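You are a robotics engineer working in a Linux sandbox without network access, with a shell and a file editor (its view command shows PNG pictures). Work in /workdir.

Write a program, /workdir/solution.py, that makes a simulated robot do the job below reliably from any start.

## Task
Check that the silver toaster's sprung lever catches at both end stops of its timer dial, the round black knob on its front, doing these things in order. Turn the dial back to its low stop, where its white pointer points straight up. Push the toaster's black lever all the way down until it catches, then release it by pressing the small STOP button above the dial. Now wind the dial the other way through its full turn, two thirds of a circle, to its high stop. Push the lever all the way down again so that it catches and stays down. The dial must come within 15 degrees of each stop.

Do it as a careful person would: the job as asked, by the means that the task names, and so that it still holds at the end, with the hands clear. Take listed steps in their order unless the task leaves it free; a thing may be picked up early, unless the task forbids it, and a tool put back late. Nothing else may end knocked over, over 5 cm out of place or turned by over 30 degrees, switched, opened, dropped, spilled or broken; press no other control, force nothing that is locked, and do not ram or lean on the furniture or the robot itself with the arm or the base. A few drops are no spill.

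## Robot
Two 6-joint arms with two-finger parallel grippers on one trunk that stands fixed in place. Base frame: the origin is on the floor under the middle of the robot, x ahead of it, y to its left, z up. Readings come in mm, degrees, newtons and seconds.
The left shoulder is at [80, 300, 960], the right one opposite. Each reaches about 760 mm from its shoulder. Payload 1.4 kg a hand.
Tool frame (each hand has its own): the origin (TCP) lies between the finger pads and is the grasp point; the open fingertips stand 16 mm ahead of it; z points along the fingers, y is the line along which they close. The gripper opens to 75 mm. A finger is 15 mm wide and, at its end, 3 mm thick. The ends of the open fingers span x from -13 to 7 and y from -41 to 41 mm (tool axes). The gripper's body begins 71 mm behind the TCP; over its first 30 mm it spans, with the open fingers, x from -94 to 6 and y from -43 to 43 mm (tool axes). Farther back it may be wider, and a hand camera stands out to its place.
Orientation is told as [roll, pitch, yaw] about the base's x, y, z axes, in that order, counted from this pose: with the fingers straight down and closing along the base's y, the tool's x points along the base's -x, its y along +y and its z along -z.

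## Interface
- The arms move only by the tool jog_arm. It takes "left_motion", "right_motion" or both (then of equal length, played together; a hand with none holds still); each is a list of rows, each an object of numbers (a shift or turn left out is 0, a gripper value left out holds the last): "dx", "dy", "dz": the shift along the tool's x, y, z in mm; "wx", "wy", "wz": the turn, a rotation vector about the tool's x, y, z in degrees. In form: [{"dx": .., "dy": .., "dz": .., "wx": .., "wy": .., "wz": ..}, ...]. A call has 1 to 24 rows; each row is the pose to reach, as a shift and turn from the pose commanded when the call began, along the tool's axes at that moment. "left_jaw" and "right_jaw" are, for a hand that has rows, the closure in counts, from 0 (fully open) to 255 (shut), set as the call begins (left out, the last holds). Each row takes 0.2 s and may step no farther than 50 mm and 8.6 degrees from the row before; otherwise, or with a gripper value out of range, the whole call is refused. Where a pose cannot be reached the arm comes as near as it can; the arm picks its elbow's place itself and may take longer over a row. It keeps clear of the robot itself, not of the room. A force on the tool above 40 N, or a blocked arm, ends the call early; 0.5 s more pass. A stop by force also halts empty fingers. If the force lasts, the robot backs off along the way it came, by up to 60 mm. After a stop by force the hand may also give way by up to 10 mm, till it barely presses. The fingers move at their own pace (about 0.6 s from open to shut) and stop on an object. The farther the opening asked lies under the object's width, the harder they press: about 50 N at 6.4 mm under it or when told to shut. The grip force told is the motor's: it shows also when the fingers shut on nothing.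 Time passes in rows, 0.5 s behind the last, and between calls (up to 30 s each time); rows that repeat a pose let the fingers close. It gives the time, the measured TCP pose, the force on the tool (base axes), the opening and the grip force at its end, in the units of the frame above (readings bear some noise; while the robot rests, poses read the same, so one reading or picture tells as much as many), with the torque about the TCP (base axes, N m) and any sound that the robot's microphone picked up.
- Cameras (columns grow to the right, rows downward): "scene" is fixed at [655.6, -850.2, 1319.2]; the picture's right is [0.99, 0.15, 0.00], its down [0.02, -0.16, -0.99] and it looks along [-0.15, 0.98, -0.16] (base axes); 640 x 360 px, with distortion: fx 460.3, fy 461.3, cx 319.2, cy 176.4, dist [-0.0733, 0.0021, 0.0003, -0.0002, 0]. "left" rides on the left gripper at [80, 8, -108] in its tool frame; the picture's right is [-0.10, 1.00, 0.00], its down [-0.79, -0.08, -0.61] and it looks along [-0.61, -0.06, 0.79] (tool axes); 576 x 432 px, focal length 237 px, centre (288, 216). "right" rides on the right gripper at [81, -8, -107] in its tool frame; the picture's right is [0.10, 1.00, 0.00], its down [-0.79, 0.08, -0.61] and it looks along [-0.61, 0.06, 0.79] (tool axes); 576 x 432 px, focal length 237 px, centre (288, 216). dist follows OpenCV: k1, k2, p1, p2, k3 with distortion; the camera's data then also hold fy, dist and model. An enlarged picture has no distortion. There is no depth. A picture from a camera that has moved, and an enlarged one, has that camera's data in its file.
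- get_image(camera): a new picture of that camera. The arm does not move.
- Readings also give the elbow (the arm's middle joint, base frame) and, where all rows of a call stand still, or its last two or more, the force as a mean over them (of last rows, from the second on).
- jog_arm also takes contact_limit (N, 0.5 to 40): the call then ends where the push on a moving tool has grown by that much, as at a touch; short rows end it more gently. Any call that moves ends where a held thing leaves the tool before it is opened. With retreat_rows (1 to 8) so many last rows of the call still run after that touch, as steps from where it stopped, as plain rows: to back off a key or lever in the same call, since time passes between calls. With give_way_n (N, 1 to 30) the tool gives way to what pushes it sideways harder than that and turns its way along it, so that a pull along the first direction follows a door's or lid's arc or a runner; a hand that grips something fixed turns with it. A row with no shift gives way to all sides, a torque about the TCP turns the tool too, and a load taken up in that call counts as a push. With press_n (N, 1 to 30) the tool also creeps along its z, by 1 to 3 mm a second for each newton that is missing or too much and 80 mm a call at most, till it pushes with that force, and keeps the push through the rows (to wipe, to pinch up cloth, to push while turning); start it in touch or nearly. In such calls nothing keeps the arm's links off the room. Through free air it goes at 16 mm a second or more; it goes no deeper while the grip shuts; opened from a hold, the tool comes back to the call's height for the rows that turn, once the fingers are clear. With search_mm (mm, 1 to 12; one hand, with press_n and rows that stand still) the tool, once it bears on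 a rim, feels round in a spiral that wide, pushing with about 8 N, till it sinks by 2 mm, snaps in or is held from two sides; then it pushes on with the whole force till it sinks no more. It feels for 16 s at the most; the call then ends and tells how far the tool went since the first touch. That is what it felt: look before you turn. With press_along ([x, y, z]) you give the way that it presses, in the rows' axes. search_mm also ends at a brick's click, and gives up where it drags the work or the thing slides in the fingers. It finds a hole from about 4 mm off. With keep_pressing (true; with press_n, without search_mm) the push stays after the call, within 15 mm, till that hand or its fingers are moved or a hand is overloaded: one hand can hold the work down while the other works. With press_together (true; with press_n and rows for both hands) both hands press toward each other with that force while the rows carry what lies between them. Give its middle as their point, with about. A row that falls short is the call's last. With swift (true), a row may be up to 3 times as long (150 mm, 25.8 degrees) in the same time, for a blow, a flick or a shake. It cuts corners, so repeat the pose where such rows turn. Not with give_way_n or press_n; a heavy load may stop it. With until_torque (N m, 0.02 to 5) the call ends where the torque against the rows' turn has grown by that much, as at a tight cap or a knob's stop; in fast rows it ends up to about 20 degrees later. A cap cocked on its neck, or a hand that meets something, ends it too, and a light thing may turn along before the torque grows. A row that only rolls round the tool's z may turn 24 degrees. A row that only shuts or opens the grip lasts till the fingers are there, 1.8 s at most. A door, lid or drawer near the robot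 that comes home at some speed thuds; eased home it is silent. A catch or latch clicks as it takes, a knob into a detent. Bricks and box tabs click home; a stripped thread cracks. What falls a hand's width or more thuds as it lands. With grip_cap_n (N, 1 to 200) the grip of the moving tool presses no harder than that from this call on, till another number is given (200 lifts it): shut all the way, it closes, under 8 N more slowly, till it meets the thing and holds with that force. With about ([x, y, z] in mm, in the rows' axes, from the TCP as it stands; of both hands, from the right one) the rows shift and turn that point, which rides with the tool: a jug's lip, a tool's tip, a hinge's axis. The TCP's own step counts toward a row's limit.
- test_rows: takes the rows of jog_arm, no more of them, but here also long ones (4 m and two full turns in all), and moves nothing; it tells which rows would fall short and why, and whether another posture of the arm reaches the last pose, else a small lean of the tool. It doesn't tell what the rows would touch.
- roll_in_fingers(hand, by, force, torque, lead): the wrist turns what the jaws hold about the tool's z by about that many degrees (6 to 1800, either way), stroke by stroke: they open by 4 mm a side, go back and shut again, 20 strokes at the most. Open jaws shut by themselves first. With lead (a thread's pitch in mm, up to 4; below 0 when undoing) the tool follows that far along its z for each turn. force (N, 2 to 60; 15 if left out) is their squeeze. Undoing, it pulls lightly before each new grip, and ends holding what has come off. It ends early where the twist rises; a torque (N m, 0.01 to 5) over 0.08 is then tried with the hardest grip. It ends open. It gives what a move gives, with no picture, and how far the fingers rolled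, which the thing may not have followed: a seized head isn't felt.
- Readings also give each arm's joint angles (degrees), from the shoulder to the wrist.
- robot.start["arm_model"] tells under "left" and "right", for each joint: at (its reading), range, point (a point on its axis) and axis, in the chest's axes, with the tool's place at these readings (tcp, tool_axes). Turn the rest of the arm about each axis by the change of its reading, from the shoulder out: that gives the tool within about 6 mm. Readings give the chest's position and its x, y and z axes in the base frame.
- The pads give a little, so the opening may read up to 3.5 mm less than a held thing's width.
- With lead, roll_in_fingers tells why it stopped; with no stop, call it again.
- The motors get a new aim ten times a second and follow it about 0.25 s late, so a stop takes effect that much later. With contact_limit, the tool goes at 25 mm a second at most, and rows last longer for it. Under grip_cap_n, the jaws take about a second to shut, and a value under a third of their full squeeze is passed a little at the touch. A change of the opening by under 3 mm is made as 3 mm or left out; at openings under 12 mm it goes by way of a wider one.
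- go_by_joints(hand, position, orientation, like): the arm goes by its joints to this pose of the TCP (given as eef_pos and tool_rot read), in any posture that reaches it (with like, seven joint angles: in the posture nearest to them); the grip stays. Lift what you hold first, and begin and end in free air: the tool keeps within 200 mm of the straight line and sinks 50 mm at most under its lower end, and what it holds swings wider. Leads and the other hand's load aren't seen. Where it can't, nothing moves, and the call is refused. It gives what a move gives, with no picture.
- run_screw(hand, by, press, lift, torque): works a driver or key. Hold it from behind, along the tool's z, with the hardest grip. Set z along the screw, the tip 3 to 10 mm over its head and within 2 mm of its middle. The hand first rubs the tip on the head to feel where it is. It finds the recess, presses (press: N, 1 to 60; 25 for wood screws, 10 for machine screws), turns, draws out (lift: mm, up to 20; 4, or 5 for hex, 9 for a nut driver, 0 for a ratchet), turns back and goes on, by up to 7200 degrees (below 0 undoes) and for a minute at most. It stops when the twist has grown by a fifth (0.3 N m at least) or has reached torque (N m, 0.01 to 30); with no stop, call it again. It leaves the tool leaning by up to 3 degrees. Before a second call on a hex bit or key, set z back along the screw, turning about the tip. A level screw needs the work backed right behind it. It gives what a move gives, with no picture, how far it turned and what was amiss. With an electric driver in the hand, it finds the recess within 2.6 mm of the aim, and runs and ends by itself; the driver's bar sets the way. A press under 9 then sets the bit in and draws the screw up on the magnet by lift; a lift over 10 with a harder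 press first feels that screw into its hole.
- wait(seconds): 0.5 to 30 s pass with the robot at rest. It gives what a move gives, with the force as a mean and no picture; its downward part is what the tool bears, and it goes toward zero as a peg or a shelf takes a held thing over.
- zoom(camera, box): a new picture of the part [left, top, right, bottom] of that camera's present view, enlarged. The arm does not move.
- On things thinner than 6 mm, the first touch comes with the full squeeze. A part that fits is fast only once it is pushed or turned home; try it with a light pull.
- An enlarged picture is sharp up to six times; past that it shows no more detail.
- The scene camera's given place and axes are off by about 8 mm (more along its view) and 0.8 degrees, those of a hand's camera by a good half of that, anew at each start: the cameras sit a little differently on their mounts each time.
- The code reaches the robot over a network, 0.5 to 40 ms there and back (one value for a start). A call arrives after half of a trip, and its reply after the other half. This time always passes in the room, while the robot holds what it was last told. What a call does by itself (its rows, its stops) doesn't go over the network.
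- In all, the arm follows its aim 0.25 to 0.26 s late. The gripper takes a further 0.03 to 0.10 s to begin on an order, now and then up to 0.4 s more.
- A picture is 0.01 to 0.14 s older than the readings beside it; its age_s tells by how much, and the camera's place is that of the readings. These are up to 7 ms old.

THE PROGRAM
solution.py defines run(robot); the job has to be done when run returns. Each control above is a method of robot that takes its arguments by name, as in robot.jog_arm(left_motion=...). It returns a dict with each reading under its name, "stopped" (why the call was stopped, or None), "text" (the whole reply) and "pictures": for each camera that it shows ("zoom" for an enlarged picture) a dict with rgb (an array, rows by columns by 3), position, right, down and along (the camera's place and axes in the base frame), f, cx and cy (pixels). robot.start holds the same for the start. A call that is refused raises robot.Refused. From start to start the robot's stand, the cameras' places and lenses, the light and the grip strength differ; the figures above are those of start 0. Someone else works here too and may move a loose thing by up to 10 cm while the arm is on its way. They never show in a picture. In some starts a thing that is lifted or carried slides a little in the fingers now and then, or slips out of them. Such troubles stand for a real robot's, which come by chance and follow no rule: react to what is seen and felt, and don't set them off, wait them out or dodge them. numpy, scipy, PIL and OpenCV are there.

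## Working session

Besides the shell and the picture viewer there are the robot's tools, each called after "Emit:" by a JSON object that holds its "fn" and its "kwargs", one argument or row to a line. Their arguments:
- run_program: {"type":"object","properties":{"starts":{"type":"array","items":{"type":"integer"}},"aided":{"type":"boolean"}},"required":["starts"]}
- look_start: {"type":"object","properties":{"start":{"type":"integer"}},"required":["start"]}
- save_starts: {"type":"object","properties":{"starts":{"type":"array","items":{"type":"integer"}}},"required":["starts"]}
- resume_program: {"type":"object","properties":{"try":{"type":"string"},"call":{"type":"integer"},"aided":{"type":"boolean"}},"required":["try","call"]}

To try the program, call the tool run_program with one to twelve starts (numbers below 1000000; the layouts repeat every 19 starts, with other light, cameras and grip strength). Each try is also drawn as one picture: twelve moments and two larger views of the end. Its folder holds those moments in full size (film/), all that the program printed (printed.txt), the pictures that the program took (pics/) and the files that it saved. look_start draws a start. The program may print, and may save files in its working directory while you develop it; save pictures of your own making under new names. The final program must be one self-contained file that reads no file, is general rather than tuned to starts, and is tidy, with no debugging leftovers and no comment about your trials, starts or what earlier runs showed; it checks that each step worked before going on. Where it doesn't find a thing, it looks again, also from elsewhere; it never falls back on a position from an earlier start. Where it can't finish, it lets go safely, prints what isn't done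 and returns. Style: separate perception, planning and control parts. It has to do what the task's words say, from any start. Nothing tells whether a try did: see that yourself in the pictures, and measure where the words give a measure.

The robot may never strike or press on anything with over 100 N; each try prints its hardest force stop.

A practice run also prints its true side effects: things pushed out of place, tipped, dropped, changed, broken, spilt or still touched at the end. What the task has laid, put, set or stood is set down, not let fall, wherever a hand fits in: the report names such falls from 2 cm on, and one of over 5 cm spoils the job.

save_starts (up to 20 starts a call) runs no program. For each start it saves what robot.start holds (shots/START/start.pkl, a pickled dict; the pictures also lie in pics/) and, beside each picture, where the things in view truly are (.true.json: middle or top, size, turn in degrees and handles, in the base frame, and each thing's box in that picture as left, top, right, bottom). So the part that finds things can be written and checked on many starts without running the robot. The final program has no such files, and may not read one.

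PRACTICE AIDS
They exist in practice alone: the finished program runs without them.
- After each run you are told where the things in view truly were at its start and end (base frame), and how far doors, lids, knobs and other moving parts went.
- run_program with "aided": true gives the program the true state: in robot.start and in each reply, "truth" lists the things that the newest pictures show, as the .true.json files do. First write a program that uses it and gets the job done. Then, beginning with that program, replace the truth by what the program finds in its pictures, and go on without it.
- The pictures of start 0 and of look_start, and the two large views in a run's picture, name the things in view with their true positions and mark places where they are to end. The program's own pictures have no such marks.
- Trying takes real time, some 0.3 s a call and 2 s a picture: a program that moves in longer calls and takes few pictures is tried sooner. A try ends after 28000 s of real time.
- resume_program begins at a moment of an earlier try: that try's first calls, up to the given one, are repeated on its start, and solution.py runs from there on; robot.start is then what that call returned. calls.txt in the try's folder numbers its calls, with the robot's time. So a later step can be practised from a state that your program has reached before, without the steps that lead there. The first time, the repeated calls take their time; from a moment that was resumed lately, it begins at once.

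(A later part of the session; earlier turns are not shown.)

View /workdir/pics/s.png

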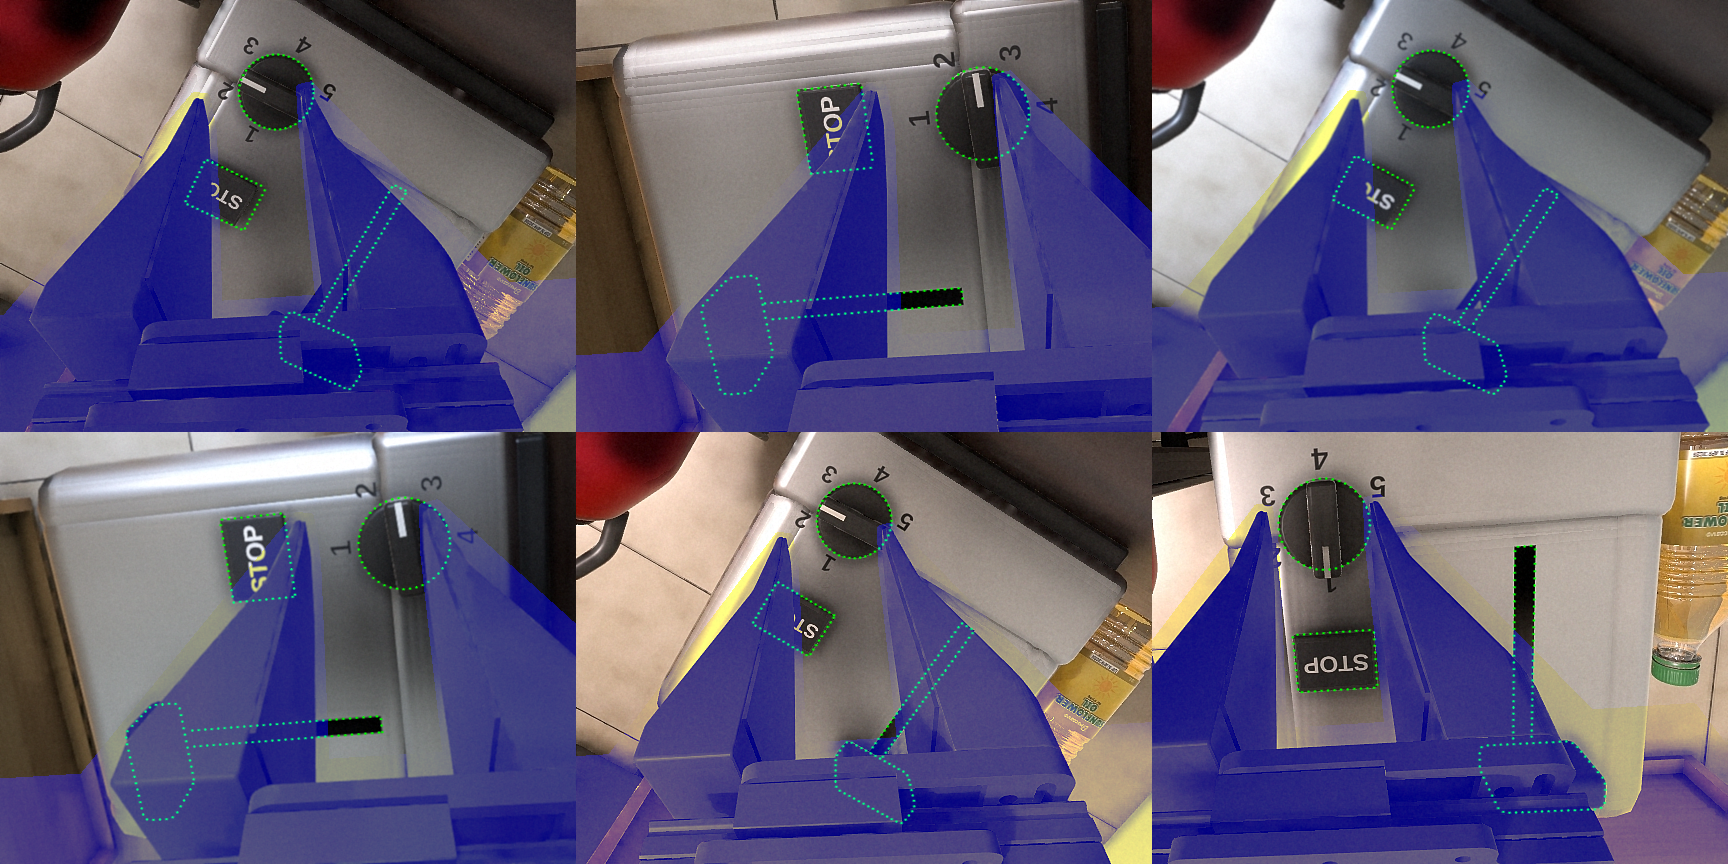

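Emit:
{"fn": "run_program", "kwargs": {
  "starts": [8,9,10,11,12,13]
}}

```text
start 8: the program ran to its end; ended at 165 s after 97 calls; force stops 0; side effects: none; picture: runs/008_start8/film.png
truly, at the start (base frame, mm): browning dial middle [592.0, 47.0, 971.0], turned to 100.0 degrees (shut 0.0, open 240.0); toaster lever middle [684.0, 103.0, 1054.0], slid to -0.0 (shut 0.0, open 55.0); toaster cancel button middle [595.0, 47.0, 1026.0], slid to -0.0 (shut 0.0, open 2.0); dishwasher power button middle [325.0, -349.0, 752.0], slid to -0.0 (shut 0.0, open 2.0); dishwasher start button middle [325.0, -409.0, 752.0], slid to -0.0 (shut 0.0, open 2.0); leftover egg roll middle [559.0, 420.0, 934.0], turned -90.0 degrees; side plate middle [580.0, 420.0, 924.0], turned -90.0 degrees; dishwasher program dial middle [323.0, -582.0, 762.0], turned to -0.0 degrees (shut 0.0, open 240.0); leftover egg roll middle [597.0, 420.0, 934.0], turned -90.0 degrees; left hot plate knob middle [607.0, -175.0, 944.0], turned to 0.0 degrees (shut 0.0, open 165.0); dishwasher door middle [353.0, -434.0, 496.0], turned to -0.0 degrees (shut 0.0, open 88.0)
truly, at the end (base frame, mm): browning dial middle [592.0, 47.0, 971.0], turned to 240.0 degrees (shut 0.0, open 240.0); toaster lever middle [684.0, 103.0, 999.0], slid to 54.5 (shut 0.0, open 55.0); toaster cancel button middle [595.0, 47.0, 1026.0], slid to -0.0 (shut 0.0, open 2.0); dishwasher power button middle [325.0, -349.0, 752.0], slid to -0.0 (shut 0.0, open 2.0); dishwasher start button middle [325.0, -409.0, 752.0], slid to -0.0 (shut 0.0, open 2.0); dishwasher program dial middle [323.0, -582.0, 762.0], turned to -0.0 degrees (shut 0.0, open 240.0); left hot plate knob middle [607.0,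 -175.0, 944.0], turned to 0.0 degrees (shut 0.0, open 165.0); toaster middle [740.0, 92.0, 1016.0], turned -90.0 degrees; leftover egg roll middle [559.0, 420.0, 934.0], turned -90.0 degrees; red kettle middle [744.0, -195.0, 1075.0], turned -28.0 degrees; kettle lid middle [755.0, -175.0, 1112.0], turned -28.0 degrees; dishwasher door middle [353.0, -434.0, 496.0], turned to -0.0 degrees (shut 0.0, open 88.0); side plate middle [580.0, 420.0, 924.0], turned -90.0 degrees; leftover egg roll middle [597.0, 420.0, 934.0], turned -90.0 degrees
truly, parts that move: browning dial turns from 0 (shut) to 240 (open) degrees: 100 at the start, -0 to 240 on the way, 240 at the end; toaster lever slides from 0 (shut) to 55 (open) mm: -0 at the start, -0 to 54.8 on the way, 54.5 at the end; toaster cancel button slides from 0 (shut) to 2 (open) mm: -0 at the start, -0 to 1.3 on the way, -0 at the end; dishwasher power button slides from 0 (shut) to 2 (open) mm: -0 at the start, -0 to -0 on the way, -0 at the end; dishwasher start button slides from 0 (shut) to 2 (open) mm: -0 at the start, -0 to -0 on the way, -0 at the end; dishwasher program dial turns from 0 (shut) to 240 (open) degrees: -0 at the start, -0 to -0 on the way, -0 at the end; left hot plate knob turns from 0 (shut) to 165 (open) degrees: 0 at the start, 0 to 0 on the way, 0 at the end; dishwasher door turns from 0 (shut) to 88 (open) degrees: -0 at the start, -0 to -0 on the way, -0 at the end
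32.0 lag [0.5 1.5 6.1] [-1.2 -0.5 -0.2]
53 85.4 rehearse P [600.3  51.  969.7  -0.8   0.7   1.5] 1.0 283 dial 0.8 lev None lead [-54.6   1.4  14.7] gap 32.0 lag [0.3 0.7 6.5] [-1.2 -0.6  0.2]
55 87.2 stroke:align P [600.8  50.3 969.5  -0.8   0.7   1.8] 0.91 214 dial 0.8 lev None lead [-27.8   1.1  -2.7] gap 32.0 lag [ 4.1 -0.9 -0.8] [-0.2  0.1 -0.1]
57 89.1 stroke:align P [600.8  49.5 969.7  -0.8   0.6   1.7] 0.89 180 dial 0.8 lev None lead [-10.3  -0.7   1.3] gap 32.0 lag [ 2.1  0.6 -4. ] [ 0.6  0.5 -0. ]
65 107.9 turn_dial:inspect P [600.3  51.3 969.5  -0.8   0.3   1.2] 0.9 456 dial 83.5 lev 0.5 lead [-81.7  12.6  87.3] gap 0.0 lag [-0.1  1.3  4.2] [-1.2 -0.3  0.1]
68 113.5 rehearse P [597.4  47.7 971.7  -0.7  -0.3   1.2] 0.9 370 dial 83.5 lev 0.0 lead [-50.9   6.7   9.7] gap 32.0 lag [-0.  -2.1 -4.3] [ 0.6  0.  -0.1]
70 117.5 rehearse P [600.1  51.2 970.6  -0.8   0.2   1.5] 0.96 369 dial 84.5 lev -0.5 lead [-55.6  -3.7  14.1] gap 32.0 lag [0.8 1.5 5.9] [-1.1 -0.4  0.2]
72 121.5 rehearse P [601.7  49.5 968.6  -4.5   0.    1.3] 0.75 102 dial 84.5 lev None lead [-53.7  -1.3  17.1] gap 32.0 lag [-0.5  1.7  5.7] [-0.9 -0.4  0. ]
74 125.7 rehearse P [603.5  48.3 967.4  -1.2   1.    1.1] 1.0 178 dial 84.5 lev None lead [-54.6   0.1  13.9] gap 32.0 lag [-0.5  1.4 -5.6] [-0.3  0.6 -0.1]
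76 127.4 stroke:align P [604.1  48.2 968.5  -1.1   0.9   1.1] 0.94 136 dial 84.5 lev None lead [-25.4  -2.5   3.2] gap 32.0 lag [ 2.2  0.6 -5.2] [0.6 0.6 0.1]
78 129.3 stroke:align P [604.3  48.  968.8  -1.1   0.8   1.2] 0.94 126 dial 84.5 lev None lead [-11.9  -1.4   0.9] gap 32.0 lag [ 2.4  0.2 -5.2] [0.6 0.7 0.1]
87 150.0 turn_dial:inspect P [600.4  50.8 969.9  -0.7   0.2   1.3] 0.88 448 dial 240.5 lev 0.5 lead [-80.5  16.1  86.4] gap 0.0 lag [-0.   1.1  3.7] [-0.9 -0.3  0.1]
89 152.4 latch_lever:align P [601.9  49.3 969.2  -0.6   0.3   1.9] 0.95 435 dial 240.5 lev 0.0 lead [-41.  77. 134.] gap 0.0 lag [ 1.6  0.7 -1.1] [ 0.4  0.5 -0.1]
91 153.9 latch_lever:align P [601.9  48.7 969.5  -0.6   0.3   2. ] 0.97 424 dial 240.5 lev 0.0 lead [-10.6  75.7 131.5] gap 0.0 lag [ 1.4  0.7 -3. ] [0.3 0.5 0. ]
94 160.1 latch_lever P [600.9  46.7 969.7   0.    0.2   1.8] 0.98 271 dial 240.5 lev 55.0 lead [-20.1  77.8 135.3] gap 0.0 lag [ 0.4 -1.2 -3. ] [ 0.3  0.5 -0.1]
96 162.7 latch_and_leave:inspect P [598.5  48.6 970.1  -0.5   0.5   1. ] 0.93 282 dial 239.6 lev 55.0 lead [-78.3  16.9  84.5] gap 0.0 lag [-2.2  0.   4.8] [-0.6 -0.8  0. ]
Done: the lever caught at both end stops of the dial.

start 9: the program ran to its end; ended at 167 s after 97 calls; force stops 0; side effects: none; picture: runs/008_start9/film.png
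truly, at the start (base frame, mm): browning dial middle [642.0, 47.0, 971.0], turned to 100.0 degrees (shut 0.0, open 240.0); toaster lever middle [734.0, 103.0, 1054.0], slid to -0.0 (shut 0.0, open 55.0); toaster cancel button middle [645.0, 47.0, 1026.0], slid to -0.0 (shut 0.0, open 2.0); dishwasher power button middle [375.0, -349.0, 752.0], slid to -0.0 (shut 0.0, open 2.0); dishwasher start button middle [375.0, -409.0, 752.0], slid to -0.0 (shut 0.0, open 2.0); dishwasher program dial middle [373.0, -582.0, 762.0], turned to -0.0 degrees (shut 0.0, open 240.0); leftover egg roll middle [609.0, 420.0, 934.0], turned -90.0 degrees; side plate middle [630.0, 420.0, 924.0], turned -90.0 degrees; leftover egg roll middle [647.0, 420.0, 934.0], turned -90.0 degrees; left hot plate knob middle [657.0, -175.0, 944.0], turned to 0.0 degrees (shut 0.0, open 165.0); dishwasher door middle [403.0, -434.0, 496.0], turned to -0.0 degrees (shut 0.0, open 88.0)
truly, at the end (base frame, mm): browning dial middle [642.0, 47.0, 971.0], turned to 240.0 degrees (shut 0.0, open 240.0); toaster lever middle [734.0, 103.0, 999.0], slid to 54.5 (shut 0.0, open 55.0); toaster cancel button middle [645.0, 47.0, 1026.0], slid to -0.0 (shut 0.0, open 2.0); dishwasher power button middle [375.0, -349.0, 752.0], slid to -0.0 (shut 0.0, open 2.0); dishwasher start button middle [375.0, -409.0, 752.0], slid to -0.0 (shut 0.0, open 2.0); dishwasher program dial middle [373.0, -582.0, 762.0], turned to -0.0 degrees (shut 0.0, open 240.0); left hot plate knob middle [657.0, -175.0, 944.0], turned to 0.0 degrees (shut 0.0, open 165.0); toaster middle [790.0, 92.0, 1016.0], turned -90.0 degrees; right hot plate knob middle [657.0, -360.0, 944.0], turned to 0.0 degrees (shut 0.0, open 165.0);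 leftover egg roll middle [609.0, 420.0, 934.0], turned -90.0 degrees; kettle lid middle [805.0, -175.0, 1112.0], turned -28.0 degrees; red kettle middle [794.0, -195.0, 1075.0], turned -28.0 degrees; side plate middle [630.0, 420.0, 924.0], turned -90.0 degrees; leftover egg roll middle [647.0, 420.0, 934.0], turned -90.0 degrees; dishwasher door middle [403.0, -434.0, 496.0], turned to -0.0 degrees (shut 0.0, open 88.0)
truly, parts that move: browning dial turns from 0 (shut) to 240 (open) degrees: 100 at the start, -0 to 240 on the way, 240 at the end; toaster lever slides from 0 (shut) to 55 (open) mm: -0 at the start, -0 to 54.7 on the way, 54.5 at the end; toaster cancel button slides from 0 (shut) to 2 (open) mm: -0 at the start, -0 to 1.5 on the way, -0 at the end; dishwasher power button slides from 0 (shut) to 2 (open) mm: -0 at the start, -0 to -0 on the way, -0 at the end; dishwasher start button slides from 0 (shut) to 2 (open) mm: -0 at the start, -0 to -0 on the way, -0 at the end; dishwasher program dial turns from 0 (shut) to 240 (open) degrees: -0 at the start, -0 to -0 on the way, -0 at the end; left hot plate knob turns from 0 (shut) to 165 (open) degrees: 0 at the start, 0 to 0 on the way, 0 at the end; dishwasher door turns from 0 (shut) to 88 (open) degrees: -0 at the start, -0 to -0 on the way, -0 at the end
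lag [0.8 1.6 8.9] [-0.9 -0.6  0.2]
53 86.0 rehearse P [654.5  55.1 958.9   3.    2.2   1.8] 0.97 276 dial -0.2 lev None lead [-52.4  -0.9  19.2] gap 31.9 lag [0.4 1.4 7.3] [-1.  -0.5  0.2]
55 87.9 stroke:align P [656.4  52.  959.3   2.8   2.5   2.4] 0.94 205 dial -0.2 lev None lead [-28.9   4.2  -5.2] gap 31.9 lag [ 4.4 -0.2 -1.5] [-0.3 -0.2 -0.2]
57 89.9 stroke:align P [655.8  51.5 960.7   2.8   1.8   1.5] 0.96 147 dial -0.2 lev None lead [-11.6  -0.3  -4.5] gap 31.9 lag [ 1.8  1.4 -4.1] [-0.2  0.5  0.3]
65 108.7 turn_dial:inspect P [651.8  60.1 957.1   2.9   2.5   1.3] 0.85 432 dial 85.0 lev 0.5 lead [-81.2  12.   86.7] gap 0.0 lag [-0.1  1.8  5.5] [-0.6 -0.4  0.1]
68 114.2 rehearse P [655.   49.  963.5   3.2   1.6   1.8] 0.9 360 dial 85.0 lev 0.0 lead [-54.9  12.6   7.1] gap 31.9 lag [-1.8 -1.3 -6.6] [0.6 0.3 0. ]
70 118.3 rehearse P [654.2  54.9 961.6   3.1   2.4   1.6] 0.98 366 dial 85.0 lev -0.5 lead [-52.   -6.1  14.3] gap 31.9 lag [0.3 2.  6.6] [-1.1 -0.5  0. ]
72 122.3 rehearse P [656.4  52.5 954.3  -1.2   2.3   1.7] 0.87 123 dial 85.0 lev None lead [-55.9   0.   20.3] gap 31.9 lag [0.4 1.8 7.4] [-0.7 -0.7  0.1]
74 126.5 rehearse P [663.9  48.  951.4   0.6   3.5   1. ] 0.94 174 dial 85.0 lev None lead [-59.8   2.2  15.6] gap 31.9 lag [-1.2  2.2 -6.6] [-0.2  0.7  0.1]
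76 128.2 stroke:align P [664.5  46.4 953.2   1.8   3.1   1.6] 1.0 165 dial 85.0 lev None lead [-26.3   0.3  -1.2] gap 31.9 lag [ 1.8  1.  -5.2] [ 0.7  0.6 -0.1]
78 130.0 stroke:align P [665.   46.3 954.7   1.9   2.8   1.3] 0.99 126 dial 85.0 lev None lead [-12.9  -1.   -1.4] gap 31.9 lag [ 3.4  1.9 -5.6] [0.8 0.4 0.3]
87 151.0 turn_dial:inspect P [651.9  59.9 956.7   3.    2.6   1.4] 0.85 435 dial 240.4 lev 0.5 lead [-80.1  15.1  85.5] gap 0.0 lag [-0.7  2.2  5.7] [-0.8 -0.6  0.3]
89 153.3 latch_lever:align P [650.3  59.7 954.    2.7   2.9   1.8] 0.96 424 dial 240.4 lev 0.0 lead [-41.9  75.5 137.3] gap 0.0 lag [ 2.6  1.3 -3.3] [ 0.3  0.6 -0.2]
91 155.2 latch_lever:align P [651.1  58.  955.6   2.8   2.6   1.9] 0.98 400 dial 240.4 lev 0.0 lead [-12.5  77.8 129.7] gap 0.0 lag [ 2.8  0.7 -4.2] [ 0.2  0.6 -0. ]
94 161.4 latch_lever P [649.7  55.9 955.3   3.4   2.6   1.8] 0.95 259 dial 240.4 lev 55.0 lead [-19.7  79.  132.7] gap 0.0 lag [ 0.9 -3.1 -1.7] [0.2 0.3 0.2]
96 164.1 latch_and_leave:inspect P [650.   56.9 956.9   3.    3.6   1.4] 0.87 261 dial 239.2 lev 55.0 lead [-79.4  17.5  83. ] gap 0.0 lag [-2.  -0.6  6.6] [-0.6 -1.1  0.2]
Done: the lever caught at both end stops of the dial.

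start 10: the program ran to its end; ended at 169 s after 103 calls; force stops 0; side effects: none; picture: runs/008_start10/film.png
truly, at the start (base frame, mm): browning dial middle [592.0, -3.0, 971.0], turned to 100.0 degrees (shut 0.0, open 240.0); toaster lever middle [684.0, 53.0, 1054.0], slid to -0.0 (shut 0.0, open 55.0); toaster cancel button middle [595.0, -3.0, 1026.0], slid to -0.0 (shut 0.0, open 2.0); dishwasher power button middle [325.0, -399.0, 752.0], slid to -0.0 (shut 0.0, open 2.0); dishwasher start button middle [325.0, -459.0, 752.0], slid to -0.0 (shut 0.0, open 2.0); leftover egg roll middle [559.0, 370.0, 934.0], turned -90.0 degrees; side plate middle [580.0, 370.0, 924.0], turned -90.0 degrees; leftover egg roll middle [597.0, 370.0, 934.0], turned -90.0 degrees; left hot plate knob middle [607.0, -225.0, 944.0], turned to 0.0 degrees (shut 0.0, open 165.0); right hot plate knob middle [607.0, -410.0, 944.0], turned to 0.0 degrees (shut 0.0, open 165.0); dishwasher door middle [353.0, -484.0, 496.0], turned to -0.0 degrees (shut 0.0, open 88.0)
truly, at the end (base frame, mm): browning dial middle [592.0, -3.0, 971.0], turned to 240.0 degrees (shut 0.0, open 240.0); toaster lever middle [684.0, 53.0, 999.0], slid to 54.5 (shut 0.0, open 55.0); toaster cancel button middle [595.0, -3.0, 1026.0], slid to -0.0 (shut 0.0, open 2.0); dishwasher power button middle [325.0, -399.0, 752.0], slid to -0.0 (shut 0.0, open 2.0); dishwasher start button middle [325.0, -459.0, 752.0], slid to -0.0 (shut 0.0, open 2.0); left hot plate knob middle [607.0, -225.0, 944.0], turned to 0.0 degrees (shut 0.0, open 165.0); toaster middle [740.0, 42.0, 1016.0], turned -90.0 degrees; right hot plate knob middle [607.0, -410.0, 944.0], turned to 0.0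 degrees (shut 0.0, open 165.0); leftover egg roll middle [559.0, 370.0, 934.0], turned -90.0 degrees; kettle lid middle [755.0, -225.0, 1112.0], turned -28.0 degrees; red kettle middle [744.0, -245.0, 1075.0], turned -28.0 degrees; side plate middle [580.0, 370.0, 924.0], turned -90.0 degrees; leftover egg roll middle [597.0, 370.0, 934.0], turned -90.0 degrees; dishwasher door middle [353.0, -484.0, 496.0], turned to -0.0 degrees (shut 0.0, open 88.0)
truly, parts that move: browning dial turns from 0 (shut) to 240 (open) degrees: 100 at the start, -0 to 240 on the way, 240 at the end; toaster lever slides from 0 (shut) to 55 (open) mm: -0 at the start, -0 to 54.8 on the way, 54.5 at the end; toaster cancel button slides from 0 (shut) to 2 (open) mm: -0 at the start, -0 to 1.2 on the way, -0 at the end; dishwasher power button slides from 0 (shut) to 2 (open) mm: -0 at the start, -0 to -0 on the way, -0 at the end; dishwasher start button slides from 0 (shut) to 2 (open) mm: -0 at the start, -0 to -0 on the way, -0 at the end; left hot plate knob turns from 0 (shut) to 165 (open) degrees: 0 at the start, 0 to 0 on the way, 0 at the end; right hot plate knob turns from 0 (shut) to 165 (open) degrees: 0 at the start, 0 to 0 on the way, 0 at the end; dishwasher door turns from 0 (shut) to 88 (open) degrees: -0 at the start, -0 to -0 on the way, -0 at the end
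 gap 31.9 lag [1.3 2.  6.9] [-1.1 -0.6 -0.1]
59 89.7 rehearse P [601.6  -1.4 973.3  -5.2   0.8   0.7] 0.95 270 dial -1.0 lev None lead [-51.7   3.1   9.1] gap 31.9 lag [0.9 0.6 7. ] [-1.2 -0.5  0.2]
61 91.5 stroke:align P [601.1  -1.9 972.4  -5.    0.8   0.9] 0.93 231 dial -1.0 lev None lead [-26.8   0.2  -1.9] gap 31.9 lag [ 3.1  1.2 -4. ] [0.4 0.4 0.1]
63 93.3 stroke:align P [601.5  -0.6 972.8  -5.1   0.9   0.7] 0.92 198 dial -1.0 lev None lead [-11.8  -0.9  -1.4] gap 31.9 lag [ 1.8  0.6 -5.4] [0.6 0.7 0.1]
71 111.8 turn_dial:inspect P [600.   -7.2 973.7  -5.1   1.1   0.1] 0.89 451 dial 83.1 lev 0.5 lead [-81.6  12.7  85.8] gap 0.0 lag [0.  1.6 5.6] [-1.  -0.8  0.1]
74 117.4 rehearse P [602.2  -3.4 967.   -5.1   0.1  -0.5] 0.96 450 dial 83.1 lev 0.0 lead [-53.5  -4.8  25.8] gap 31.9 lag [-1.6 -2.3 -6.5] [0.9 0.4 0.1]
76 121.4 rehearse P [601.5  -0.8 971.9  -5.3   0.8   0.4] 0.98 373 dial 84.1 lev -0.5 lead [-53.1   0.1   5.5] gap 31.9 lag [0.9 1.4 6.6] [-0.9 -0.5 -0. ]
78 125.4 rehearse P [599.3  -1.3 976.4  -4.7   1.6  -0. ] 0.9 121 dial 84.1 lev None lead [-51.9  -0.1   7.8] gap 31.9 lag [0.6 1.5 6.5] [-1.  -0.8 -0.1]
80 129.3 rehearse P [597.5   0.7 977.1  -5.    1.   -1.9] 0.95 162 dial 84.1 lev None lead [-50.8  -5.    9.9] gap 31.9 lag [-0.1  1.6 -4.7] [0.  0.6 0.1]
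82 130.9 stroke:align P [596.5   2.4 977.3  -3.6   1.4  -1.6] 0.98 198 dial 84.1 lev None lead [-24.6  -3.3   0.2] gap 31.9 lag [ 2.   0.3 -1.4] [-0.  -0.1 -0.1]
84 132.7 stroke:align P [597.1   2.9 977.8  -3.6   0.9  -1.3] 1.0 159 dial 84.1 lev None lead [-13.3  -2.9   1. ] gap 31.9 lag [ 2.8  1.  -5.4] [ 0.4  0.8 -0.2]
93 154.0 turn_dial:inspect P [600.1  -7.2 974.   -5.2   1.2   0.3] 0.89 442 dial 240.5 lev 0.5 lead [-80.3  15.8  84.9] gap 0.0 lag [-0.6  1.5  5.4] [-1.  -0.4 -0. ]
95 156.5 latch_lever:align P [600.7  -9.4 979.3  -4.7   0.3   0.5] 0.94 427 dial 240.5 lev 0.0 lead [-38.8  78.5 130.5] gap 0.0 lag [ 1.   0.7 -3.6] [0.4 0.6 0.1]
97 158.0 latch_lever:align P [601.2  -8.7 978.9  -4.6   0.1   0.6] 0.97 427 dial 240.5 lev 0.0 lead [-12.5  74.5 130. ] gap 0.0 lag [ 2.9  0.8 -2.6] [0.4 0.3 0.1]
100 164.1 latch_lever P [601.  -10.3 980.7  -4.2   0.1   0.5] 0.92 256 dial 240.5 lev 55.0 lead [-21.3  79.4 133.4] gap 0.0 lag [ 0.7 -0.2  2.9] [-0.1  0.  -0.3]
102 166.7 latch_and_leave:inspect P [598.1  -9.7 974.   -4.9   1.7   0.6] 0.87 261 dial 239.7 lev 55.0 lead [-79.1  17.6  83. ] gap 0.0 lag [-1.9  0.5  7. ] [-0.9 -0.5  0.3]
Done: the lever caught at both end stops of the dial.

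start 11: the program ran to its end; ended at 165 s after 97 calls; force stops 0; side effects: none; picture: runs/008_start11/film.png
truly, at the start (base frame, mm): browning dial middle [592.0, 47.0, 971.0], turned to 100.0 degrees (shut 0.0, open 240.0); toaster lever middle [684.0, 103.0, 1054.0], slid to -0.0 (shut 0.0, open 55.0); toaster cancel button middle [595.0, 47.0, 1026.0], slid to -0.0 (shut 0.0, open 2.0); dishwasher power button middle [325.0, -349.0, 752.0], slid to -0.0 (shut 0.0, open 2.0); dishwasher start button middle [325.0, -409.0, 752.0], slid to -0.0 (shut 0.0, open 2.0); leftover egg roll middle [559.0, 420.0, 934.0], turned -90.0 degrees; side plate middle [580.0, 420.0, 924.0], turned -90.0 degrees; dishwasher program dial middle [323.0, -582.0, 762.0], turned to -0.0 degrees (shut 0.0, open 240.0); right hot plate knob middle [607.0, -360.0, 944.0], turned to 0.0 degrees (shut 0.0, open 165.0); leftover egg roll middle [597.0, 420.0, 934.0], turned -90.0 degrees; left hot plate knob middle [607.0, -175.0, 944.0], turned to 0.0 degrees (shut 0.0, open 165.0); dishwasher door middle [353.0, -434.0, 496.0], turned to -0.0 degrees (shut 0.0, open 88.0)
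truly, at the end (base frame, mm): browning dial middle [592.0, 47.0, 971.0], turned to 239.2 degrees (shut 0.0, open 240.0); toaster lever middle [684.0, 103.0, 999.0], slid to 54.5 (shut 0.0, open 55.0); toaster cancel button middle [595.0, 47.0, 1026.0], slid to -0.0 (shut 0.0, open 2.0); dishwasher power button middle [325.0, -349.0, 752.0], slid to -0.0 (shut 0.0, open 2.0); dishwasher start button middle [325.0, -409.0, 752.0], slid to -0.0 (shut 0.0, open 2.0); dishwasher program dial middle [323.0, -582.0, 762.0], turned to -0.0 degrees (shut 0.0, open 240.0); right hot plate knob middle [607.0, -360.0, 944.0], turned to 0.0 degrees (shut 0.0, open 165.0); left hot plate knob middle [607.0, -175.0, 944.0], turned to 0.0 degrees (shut 0.0, open 165.0); toaster middle [740.0, 92.0, 1016.0], turned -90.0 degrees; leftover egg roll middle [559.0, 420.0, 934.0], turned -90.0 degrees; red kettle middle [744.0, -195.0, 1075.0], turned -28.0 degrees; kettle lid middle [755.0, -175.0, 1112.0], turned -28.0 degrees; dishwasher door middle [353.0, -434.0, 496.0], turned to -0.0 degrees (shut 0.0, open 88.0); side plate middle [580.0, 420.0, 924.0], turned -90.0 degrees; leftover egg roll middle [597.0, 420.0, 934.0], turned -90.0 degrees
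truly, parts that move: browning dial turns from 0 (shut) to 240 (open) degrees: 100 at the start, -0 to 240 on the way, 239.2 at the end; toaster lever slides from 0 (shut) to 55 (open) mm: -0 at the start, -0 to 54.8 on the way, 54.5 at the end; toaster cancel button slides from 0 (shut) to 2 (open) mm: -0 at the start, -0 to 1.7 on the way, -0 at the end; dishwasher power button slides from 0 (shut) to 2 (open) mm: -0 at the start, -0 to -0 on the way, -0 at the end; dishwasher start button slides from 0 (shut) to 2 (open) mm: -0 at the start, -0 to -0 on the way, -0 at the end; dishwasher program dial turns from 0 (shut) to 240 (open) degrees: -0 at the start, -0 to -0 on the way, -0 at the end; right hot plate knob turns from 0 (shut) to 165 (open) degrees: 0 at the start, 0 to 0 on the way, 0 at the end; left hot plate knob turns from 0 (shut) to 165 (open) degrees: 0 at the start, 0 to 0 on the way, 0 at the end
1 0.2 6.4] [-1.  -0.5  0.1]
53 85.3 rehearse P [596.2  46.4 981.    2.5  -1.3   0.2] 0.98 283 dial -0.4 lev None lead [-52.8  -1.4  16.5] gap 31.9 lag [-1.1  0.7  5.2] [-0.9 -0.6  0. ]
55 87.1 stroke:align P [596.   45.  979.5   2.6  -1.1   0.3] 0.9 199 dial -0.4 lev None lead [-24.   -0.2  -1.6] gap 31.9 lag [ 2.3 -0.2 -0.6] [-0.   0.1 -0.1]
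57 88.9 stroke:align P [596.   45.3 979.6   2.5  -1.2   0.3] 0.88 180 dial -0.4 lev None lead [-12.2  -1.3  -2.8] gap 31.9 lag [ 1.5  0.5 -2.9] [-0.2  0.5 -0. ]
65 107.7 turn_dial:inspect P [597.7  49.8 980.6   2.5  -1.3  -0.2] 0.86 438 dial 85.7 lev 0.5 lead [-82.3  12.   86.2] gap 0.0 lag [0.2 2.  4.6] [-0.9 -0.5  0.1]
68 113.6 rehearse P [590.5  43.8 977.9   2.2  -0.4   0.6] 0.93 387 dial 85.7 lev 0.0 lead [-46.8   8.9  14.5] gap 31.9 lag [-1.  -1.3 -5.5] [ 0.5  0.1 -0.1]
70 117.6 rehearse P [595.1  45.7 980.7   2.4  -0.9  -0.2] 0.98 373 dial 86.2 lev -0.5 lead [-56.3  -2.2  11.9] gap 31.9 lag [-0.6  0.9  4.8] [-0.9 -0.4 -0.1]
72 121.7 rehearse P [596.5  46.3 981.2   2.8  -1.6   0.3] 0.93 126 dial 86.2 lev None lead [-55.   -1.6  14.2] gap 31.9 lag [0.1 1.3 5.7] [-0.7 -0.7 -0. ]
74 125.7 rehearse P [594.2  47.3 980.    2.5  -2.4   0.9] 0.99 172 dial 86.2 lev None lead [-49.7  -2.4  14.9] gap 31.9 lag [-1.4  1.2 -4.9] [-0.2  0.5 -0.2]
76 127.2 stroke:align P [593.9  46.7 979.3   2.5  -2.4   1. ] 0.99 165 dial 86.2 lev None lead [-25.4  -1.4   3.2] gap 31.9 lag [ 2.2  0.1 -1.4] [-0.5 -0.5 -0.2]
78 129.0 stroke:align P [594.1  46.2 978.6   2.7  -2.4   1. ] 0.99 139 dial 86.2 lev None lead [-11.9  -1.4  -0.2] gap 31.9 lag [ 1.7  0.3 -4.8] [ 0.4  0.3 -0.3]
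87 150.1 turn_dial:inspect P [598.   49.6 980.4   2.5  -1.3  -0.1] 0.85 432 dial 239.7 lev 0.5 lead [-78.2  15.4  85.8] gap 0.0 lag [-1.9  0.8  4.3] [-0.7 -0.5 -0.1]
89 152.4 latch_lever:align P [600.2  53.7 976.2   3.   -1.5   0.3] 0.92 420 dial 239.7 lev 0.0 lead [-41.9  71.4 135.1] gap 0.0 lag [ 1.7  0.3 -0.1] [ 0.3  0.6 -0.1]
91 154.0 latch_lever:align P [600.2  53.7 975.2   3.1  -1.5   0.3] 0.95 415 dial 239.7 lev 0.0 lead [-12.1  73.8 131.7] gap 0.0 lag [ 2.6  1.5 -2.3] [0.3 0.4 0. ]
94 160.1 latch_lever P [598.7  51.8 975.4   3.6  -1.6   0.4] 0.94 259 dial 239.7 lev 55.0 lead [-20.6  77.2 135.5] gap 0.0 lag [ 2.2 -0.9 -3.5] [0.2 0.9 0.2]
96 162.7 latch_and_leave:inspect P [596.3  47.2 980.4   2.8  -0.7  -0.2] 0.86 256 dial 238.6 lev 55.0 lead [-78.7  17.7  85.9] gap 0.0 lag [-1.9 -0.4  4.4] [-0.7 -0.5  0.2]
Done: the lever caught at both end stops of the dial.

start 12: the program ran to its end; ended at 167 s after 99 calls; force stops 0; side effects: none; picture: runs/008_start12/film.png
truly, at the start (base frame, mm): browning dial middle [642.0, 47.0, 971.0], turned to 100.0 degrees (shut 0.0, open 240.0); toaster lever middle [734.0, 103.0, 1054.0], slid to -0.0 (shut 0.0, open 55.0); toaster cancel button middle [645.0, 47.0, 1026.0], slid to -0.0 (shut 0.0, open 2.0); dishwasher power button middle [375.0, -349.0, 752.0], slid to -0.0 (shut 0.0, open 2.0); dishwasher start button middle [375.0, -409.0, 752.0], slid to -0.0 (shut 0.0, open 2.0); dishwasher program dial middle [373.0, -582.0, 762.0], turned to -0.0 degrees (shut 0.0, open 240.0); leftover egg roll middle [609.0, 420.0, 934.0], turned -90.0 degrees; side plate middle [630.0, 420.0, 924.0], turned -90.0 degrees; right hot plate knob middle [657.0, -360.0, 944.0], turned to 0.0 degrees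 (shut 0.0, open 165.0); left hot plate knob middle [657.0, -175.0, 944.0], turned to 0.0 degrees (shut 0.0, open 165.0); dishwasher door middle [403.0, -434.0, 496.0], turned to -0.0 degrees (shut 0.0, open 88.0)
truly, at the end (base frame, mm): browning dial middle [642.0, 48.0, 971.0], turned to 240.0 degrees (shut 0.0, open 240.0); toaster lever middle [734.0, 103.0, 999.0], slid to 54.5 (shut 0.0, open 55.0); toaster cancel button middle [645.0, 48.0, 1026.0], slid to -0.0 (shut 0.0, open 2.0); dishwasher power button middle [375.0, -349.0, 752.0], slid to -0.0 (shut 0.0, open 2.0); dishwasher start button middle [375.0, -409.0, 752.0], slid to -0.0 (shut 0.0, open 2.0); dishwasher program dial middle [373.0, -582.0, 762.0], turned to -0.0 degrees (shut 0.0, open 240.0); left hot plate knob middle [657.0, -175.0, 944.0], turned to 0.0 degrees (shut 0.0, open 165.0); toaster middle [790.0, 93.0, 1016.0], turned -90.0 degrees; right hot plate knob middle [657.0, -360.0, 944.0], turned to 0.0 degrees (shut 0.0, open 165.0); leftover egg roll middle [609.0, 420.0, 934.0], turned -90.0 degrees; red kettle middle [794.0, -195.0, 1075.0], turned -28.0 degrees; kettle lid middle [805.0, -175.0, 1112.0], turned -28.0 degrees; side plate middle [630.0, 420.0, 924.0], turned -90.0 degrees; leftover egg roll middle [647.0, 420.0, 934.0], turned -90.0 degrees; dishwasher door middle [403.0, -434.0, 496.0], turned to -0.0 degrees (shut 0.0, open 88.0)
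truly, parts that move: browning dial turns from 0 (shut) to 240 (open) degrees: 100 at the start, -0 to 240 on the way, 240 at the end; toaster lever slides from 0 (shut) to 55 (open) mm: -0 at the start, -0 to 54.8 on the way, 54.5 at the end; toaster cancel button slides from 0 (shut) to 2 (open) mm: -0 at the start, -0 to 1.3 on the way, -0 at the end; dishwasher power button slides from 0 (shut) to 2 (open) mm: -0 at the start, -0 to -0 on the way, -0 at the end; dishwasher start button slides from 0 (shut) to 2 (open) mm: -0 at the start, -0 to -0 on the way, -0 at the end; dishwasher program dial turns from 0 (shut) to 240 (open) degrees: -0 at the start, -0 to -0 on the way, -0 at the end; right hot plate knob turns from 0 (shut) to 165 (open) degrees: 0 at the start, 0 to 0 on the way, 0 at the end; left hot plate knob turns from 0 (shut) to 165 (open) degrees: 0 at the start, 0 to 0 on the way, 0 at the end
9 lag [-0.1  1.3  5.5] [-0.6 -0.1 -0. ]
55 86.7 rehearse P [647.5  47.1 979.2  -2.7  -1.3   1.8] 1.0 273 dial -0.9 lev None lead [-52.8  -0.8  12.9] gap 31.9 lag [0.4 1.4 8.4] [-0.9 -0.7  0.3]
57 88.2 stroke:align P [647.6  46.8 977.7  -2.2  -1.2   2. ] 0.93 210 dial -0.9 lev None lead [-24.9   0.1  -1. ] gap 31.9 lag [ 0.7  0.9 -3.6] [0.4 0.6 0.1]
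59 90.2 stroke:align P [647.7  47.  977.7  -2.2  -2.1   1.1] 0.96 172 dial -0.9 lev None lead [-12.2  -1.3  -2.1] gap 31.9 lag [ 1.2  1.9 -4. ] [0.5 0.6 0. ]
67 108.9 turn_dial:inspect P [648.9  46.3 980.2  -2.4  -1.3   1.1] 0.85 427 dial 84.7 lev 0.5 lead [-80.5  13.7  87.2] gap 0.0 lag [-0.6  0.2  5.6] [-0.8 -0.7  0.3]
70 114.6 rehearse P [643.4  44.4 976.2  -2.6  -1.7   0.6] 0.9 402 dial 84.7 lev 0.0 lead [-46.4   0.9  23.6] gap 31.9 lag [-0.4 -1.3 -6.5] [0.7 0.4 0. ]
72 118.6 rehearse P [646.9  48.2 979.2  -2.5  -1.4   1.4] 0.96 364 dial 84.7 lev 0.0 lead [-56.2  -2.8   8.9] gap 31.9 lag [-0.2  0.9  6.9] [-0.8 -0.7  0.2]
74 122.6 rehearse P [647.1  48.2 980.1  -6.2  -1.5   1.2] 0.83 114 dial 84.7 lev None lead [-53.9  -2.5  11.8] gap 31.9 lag [0.5 1.3 7.6] [-1.  -0.7  0.1]
76 126.8 rehearse P [645.8  49.3 978.5  -3.2  -0.4  -0. ] 0.93 174 dial 84.7 lev None lead [-50.3  -3.8  15. ] gap 31.9 lag [-1.4  1.5 -6.1] [-0.3  0.9 -0. ]
78 128.3 stroke:align P [645.7  49.1 978.2  -1.8  -0.    0.7] 0.98 196 dial 84.7 lev None lead [-27.8   0.   -1. ] gap 31.9 lag [ 3.1 -0.6 -6.1] [ 0.6  0.5 -0. ]
80 130.4 stroke:align P [647.2  49.7 979.2  -3.   -1.4   1.6] 0.87 111 dial 84.7 lev None lead [-12.7  -2.1  -1.5] gap 31.9 lag [ 2.1  0.8 -5.5] [0.7 0.2 0.3]
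89 151.5 turn_dial:inspect P [649.1  46.7 980.2  -2.4  -1.3   1.2] 0.85 430 dial 240.6 lev 0.5 lead [-80.2  13.6  85.1] gap 0.0 lag [-0.5  2.   5.5] [-0.7 -0.7  0. ]
91 153.8 latch_lever:align P [652.3  45.2 980.8  -1.9  -1.4   1.5] 0.9 420 dial 240.6 lev 0.0 lead [-43.3  78.3 131.5] gap 0.0 lag [ 1.1  0.3 -1.8] [ 0.4  0.5 -0. ]
93 155.6 latch_lever:align P [653.1  44.5 979.9  -1.8  -1.6   1.7] 0.96 427 dial 240.6 lev 0.0 lead [-12.2  77.5 132.5] gap 0.0 lag [ 2.2 -0.8 -4. ] [0.4 0.7 0. ]
96 161.8 latch_lever P [650.9  42.2 980.1  -1.3  -1.6   1.5] 0.87 247 dial 240.6 lev 55.0 lead [-18.9  76.8 135.8] gap 0.0 lag [ 0.8 -1.1 -5.1] [ 0.   0.6 -0. ]
98 164.4 latch_and_leave:inspect P [647.2  43.7 980.5  -2.1  -0.5   1.3] 0.88 264 dial 239.3 lev 54.5 lead [-78.3  17.9  82.1] gap 0.0 lag [-2.5 -0.3  7.7] [-0.9 -1.   0.3]
Done: the lever caught at both end stops of the dial.

start 13: the program ran to its end; ended at 167 s after 97 calls; force stops 0; side effects: none; picture: runs/008_start13/film.png
truly, at the start (base frame, mm): browning dial middle [592.0, -3.0, 971.0], turned to 100.0 degrees (shut 0.0, open 240.0); toaster lever middle [684.0, 53.0, 1054.0], slid to -0.0 (shut 0.0, open 55.0); toaster cancel button middle [595.0, -3.0, 1026.0], slid to -0.0 (shut 0.0, open 2.0); dishwasher power button middle [325.0, -399.0, 752.0], slid to -0.0 (shut 0.0, open 2.0); dishwasher start button middle [325.0, -459.0, 752.0], slid to -0.0 (shut 0.0, open 2.0); leftover egg roll middle [559.0, 370.0, 934.0], turned -90.0 degrees; side plate middle [580.0, 370.0, 924.0], turned -90.0 degrees; leftover egg roll middle [597.0, 370.0, 934.0], turned -90.0 degrees; left hot plate knob middle [607.0, -225.0, 944.0], turned to 0.0 degrees (shut 0.0, open 165.0); dishwasher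 door middle [353.0, -484.0, 496.0], turned to -0.0 degrees (shut 0.0, open 88.0)
truly, at the end (base frame, mm): browning dial middle [592.0, -2.0, 971.0], turned to 240.0 degrees (shut 0.0, open 240.0); toaster lever middle [684.0, 53.0, 999.0], slid to 54.5 (shut 0.0, open 55.0); toaster cancel button middle [595.0, -2.0, 1026.0], slid to -0.0 (shut 0.0, open 2.0); dishwasher power button middle [325.0, -399.0, 752.0], slid to -0.0 (shut 0.0, open 2.0); dishwasher start button middle [325.0, -459.0, 752.0], slid to -0.0 (shut 0.0, open 2.0); left hot plate knob middle [607.0, -225.0, 944.0], turned to 0.0 degrees (shut 0.0, open 165.0); toaster middle [740.0, 43.0, 1016.0], turned -90.0 degrees; leftover egg roll middle [559.0, 370.0, 934.0], turned -90.0 degrees; kettle lid middle [755.0, -225.0, 1112.0], turned -28.0 degrees; red kettle middle [744.0, -245.0, 1075.0], turned -28.0 degrees; side plate middle [580.0, 370.0, 924.0], turned -90.0 degrees; leftover egg roll middle [597.0, 370.0, 934.0], turned -90.0 degrees; dishwasher door middle [353.0, -484.0, 496.0], turned to -0.0 degrees (shut 0.0, open 88.0)
truly, parts that move: browning dial turns from 0 (shut) to 240 (open) degrees: 100 at the start, -0 to 240 on the way, 240 at the end; toaster lever slides from 0 (shut) to 55 (open) mm: -0 at the start, -0 to 54.8 on the way, 54.5 at the end; toaster cancel button slides from 0 (shut) to 2 (open) mm: -0 at the start, -0 to 0.9 on the way, -0 at the end; dishwasher power button slides from 0 (shut) to 2 (open) mm: -0 at the start, -0 to -0 on the way, -0 at the end; dishwasher start button slides from 0 (shut) to 2 (open) mm: -0 at the start, -0 to -0 on the way, -0 at the end; left hot plate knob turns from 0 (shut) to 165 (open) degrees: 0 at the start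, 0 to 0 on the way, 0 at the end; dishwasher door turns from 0 (shut) to 88 (open) degrees: -0 at the start, -0 to -0 on the way, -0 at the end
0.2]
55 87.9 stroke:align P [599.4  -1.5 975.7  -2.2  -0.1   1.2] 0.89 204 dial -0.9 lev None lead [-26.6  -0.4  -2.9] gap 31.9 lag [ 3.1 -0.6 -1.4] [-0.2 -0.1 -0.2]
57 89.7 stroke:align P [599.3  -1.9 975.6  -2.2  -0.2   1.1] 0.89 187 dial -0.9 lev None lead [-11.8   0.1  -2.1] gap 31.9 lag [ 1.3  0.7 -4.3] [ 0.3  0.5 -0.2]
65 108.7 turn_dial:inspect P [598.7  -3.1 975.9  -2.3   0.2   0.4] 0.87 441 dial 84.2 lev 0.5 lead [-81.4  12.7  86.3] gap 0.0 lag [-0.6  1.   5.6] [-1.1 -0.6  0. ]
68 114.2 rehearse P [597.6  -4.1 973.4  -2.3  -0.6   0.4] 0.91 396 dial 84.2 lev 0.0 lead [-51.8   2.3  18.2] gap 31.9 lag [-1.1 -0.1 -7.6] [0.9 0.1 0.4]
70 118.2 rehearse P [598.8  -1.3 975.3  -2.4   0.1   0.6] 0.96 358 dial 84.5 lev -0.5 lead [-54.   -1.9  10.1] gap 31.9 lag [0.1 0.7 6.7] [-0.8 -0.5 -0.1]
72 122.1 rehearse P [597.7  -1.3 976.6  -5.6   0.2   0.6] 0.84 115 dial 84.5 lev None lead [-52.2  -2.3  13.1] gap 31.9 lag [-0.1  1.4  6. ] [-1.  -0.6 -0.3]
74 126.3 rehearse P [596.6  -0.6 976.2  -2.8   0.4  -0.9] 0.96 160 dial 84.5 lev None lead [-51.5  -2.3  11.9] gap 31.9 lag [-1.1  0.4 -5.1] [-0.   0.5 -0.1]
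76 128.0 stroke:align P [597.5  -0.  976.3  -2.6  -0.1  -0.5] 0.93 150 dial 84.5 lev None lead [-27.3  -2.7   1.4] gap 31.9 lag [ 2.1  0.  -6.1] [ 0.8  0.3 -0.1]
78 130.0 stroke:align P [596.9   0.2 976.4  -2.7   0.1   0.9] 0.96 114 dial 84.5 lev None lead [-11.9  -2.5  -0.1] gap 31.9 lag [ 2.1  0.4 -5.5] [0.7 0.2 0.1]
      ! 82 143.2 None ["left hand out of reach, approached as far as the arm can: row 1 (row 1: the arm can't take that pose from this posture; short by 0.0 mm and 4.0 degree"]
87 151.8 turn_dial:inspect P [598.8  -3.1 975.9  -2.3   0.3   0.5] 0.86 436 dial 240.7 lev 0.5 lead [-79.4  15.1  85.2] gap 0.0 lag [-1.2  1.2  5.7] [-0.8 -0.5  0.1]
89 154.1 latch_lever:align P [600.2  -3.6 977.3  -1.8  -0.6   0.9] 0.96 426 dial 240.7 lev 0.0 lead [-40.2  76.2 132. ] gap 0.0 lag [ 1.9  0.5 -2.3] [ 0.4  0.6 -0.3]
91 155.6 latch_lever:align P [600.   -4.  977.3  -1.8  -0.3   1. ] 1.0 379 dial 240.7 lev 0.0 lead [-11.2  75.5 131.1] gap 0.0 lag [ 1.7  0.1 -3.7] [ 0.7  0.5 -0.2]
94 161.9 latch_lever P [599.1  -5.9 976.8  -1.1  -0.5   0.8] 0.85 226 dial 240.7 lev 55.0 lead [-20.2  77.1 133.5] gap 0.0 lag [ 0.5 -2.1 -2.3] [ 0.1  0.5 -0.1]
96 164.7 latch_and_leave:inspect P [597.1  -5.6 976.3  -2.1   1.    0.2] 0.88 264 dial 239.3 lev 55.0 lead [-79.2  18.7  84.9] gap 0.0 lag [-1.9 -0.2  5.4] [-0.5 -0.7  0.5]
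Done: the lever caught at both end stops of the dial.
```

```bash
cd /workdir && for d in runs/008_start*; do echo == $d; grep -E "^ +!|Trouble|Not done|mount|search" $d/printed.txt | cut -c1-230; python3 - <<EOF
import re
L=[l for l in open('$d/printed.txt') if ' P [' in l]
S=sorted((float(l.split(']')[1].split()[0]),int(l.split(']')[1].split()[1]),l.split()[0],l.split()[2]) for l in L)
print('   weakest',S[:3], 'shortest', sorted(S,key=lambda s:s[1])[:2])
EOF
done
```

```text
== runs/008_start10
mount [ 4.   1.4  2.1 -0.2  0.  -0.2]
search [(0.95, 460), (0.92, 300), (0.68, 340), (0.64, 319), (0.64, 304), (0.61, 301)] [598.6  -9.2 977.3  -4.7   3.4   0.4]
      ! 49 72.7 None ['heard: pop, click']
   weakest [(0.86, 258, '42', 'latch_lever'), (0.86, 439, '8', 'find_toaster:inspect'), (0.87, 255, '44', 'press_stop:align')] shortest [(0.9, 121, '78', 'rehearse'), (1.0, 159, '84', 'stroke:align')]
== runs/008_start11
mount [ 0.6  1.  -0.3 -0.4 -0.1  0.3]
search [(0.95, 466), (0.95, 466), (0.95, 465), (0.53, 207), (0.51, 225), (0.49, 199)] [597.8  47.2 980.1   2.6  -1.7  -0.1]
      ! 43 68.4 None ['heard: pop, click']
   weakest [(0.85, 246, '40', 'press_stop:align'), (0.85, 432, '87', 'turn_dial:inspect'), (0.86, 256, '96', 'latch_and_leave:inspect')] shortest [(0.93, 126, '72', 'rehearse'), (0.99, 139, '78', 'stroke:align')]
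== runs/008_start12
mount [ 7.1  3.6 -6.5 -0.4  0.1 -0.1]
search [(0.94, 460), (0.94, 459), (0.91, 297), (0.48, 235), (0.48, 157), (0.47, 156)] [649.7  48.3 982.4  -2.3   0.3   3.1]
      ! 45 69.1 None ['heard: click, pop']
   weakest [(0.82, 244, '38', 'latch_lever'), (0.83, 114, '74', 'rehearse'), (0.84, 238, '42', 'press_stop:align')] shortest [(0.87, 111, '80', 'stroke:align'), (0.83, 114, '74', 'rehearse')]
== runs/008_start13
mount [-7.4  2.5  8.3 -0.6 -0.3  0.2]
search [(0.95, 453), (0.95, 453), (0.92, 292), (0.66, 330), (0.63, 307), (0.58, 270)] [598.5  -4.6 976.3  -1.6   2.6   0.7]
      ! 43 68.4 None ['heard: pop']
      ! 82 143.2 None ["left hand out of reach, approached as far as the arm can: row 1 (row 1: the arm can't take that pose from this posture; short by 0.0 mm and 4.0 degree"]
   weakest [(0.67, 301, '38', 'press_stop:align'), (0.83, 247, '40', 'press_stop:align'), (0.84, 115, '72', 'rehearse')] shortest [(0.96, 114, '78', 'stroke:align'), (0.84, 115, '72', 'rehearse')]
== runs/008_start8
mount [ 1.1 -1.8 -3.7 -0.1 -0.1 -0.3]
search [(0.97, 472), (0.97, 472), (0.94, 307), (0.41, 195), (0.46, 153), (0.4, 187)] [601.6  53.7 968.6  -0.5   1.1   1.6]
      ! 43 68.2 None ['heard: pop, click']
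   weakest [(0.75, 102, '72', 'rehearse'), (0.81, 223, '38', 'press_stop:align'), (0.85, 244, '40', 'press_stop:align')] shortest [(0.75, 102, '72', 'rehearse'), (0.94, 126, '78', 'stroke:align')]
== runs/008_start9
mount [-6.3  0.6  1.5 -0.5 -0.2  0.4]
search [(0.95, 465), (0.95, 465), (0.89, 457), (0.5, 243), (0.47, 229), (0.45, 157)] [653.9  66.3 949.3   3.6   2.4  -0.2]
      ! 43 69.0 None ['heard: pop, click']
   weakest [(0.76, 208, '40', 'press_stop:align'), (0.81, 223, '38', 'press_stop:align'), (0.85, 432, '65', 'turn_dial:inspect')] shortest [(0.87, 123, '72', 'rehearse'), (0.99, 126, '78', 'stroke:align')]
```

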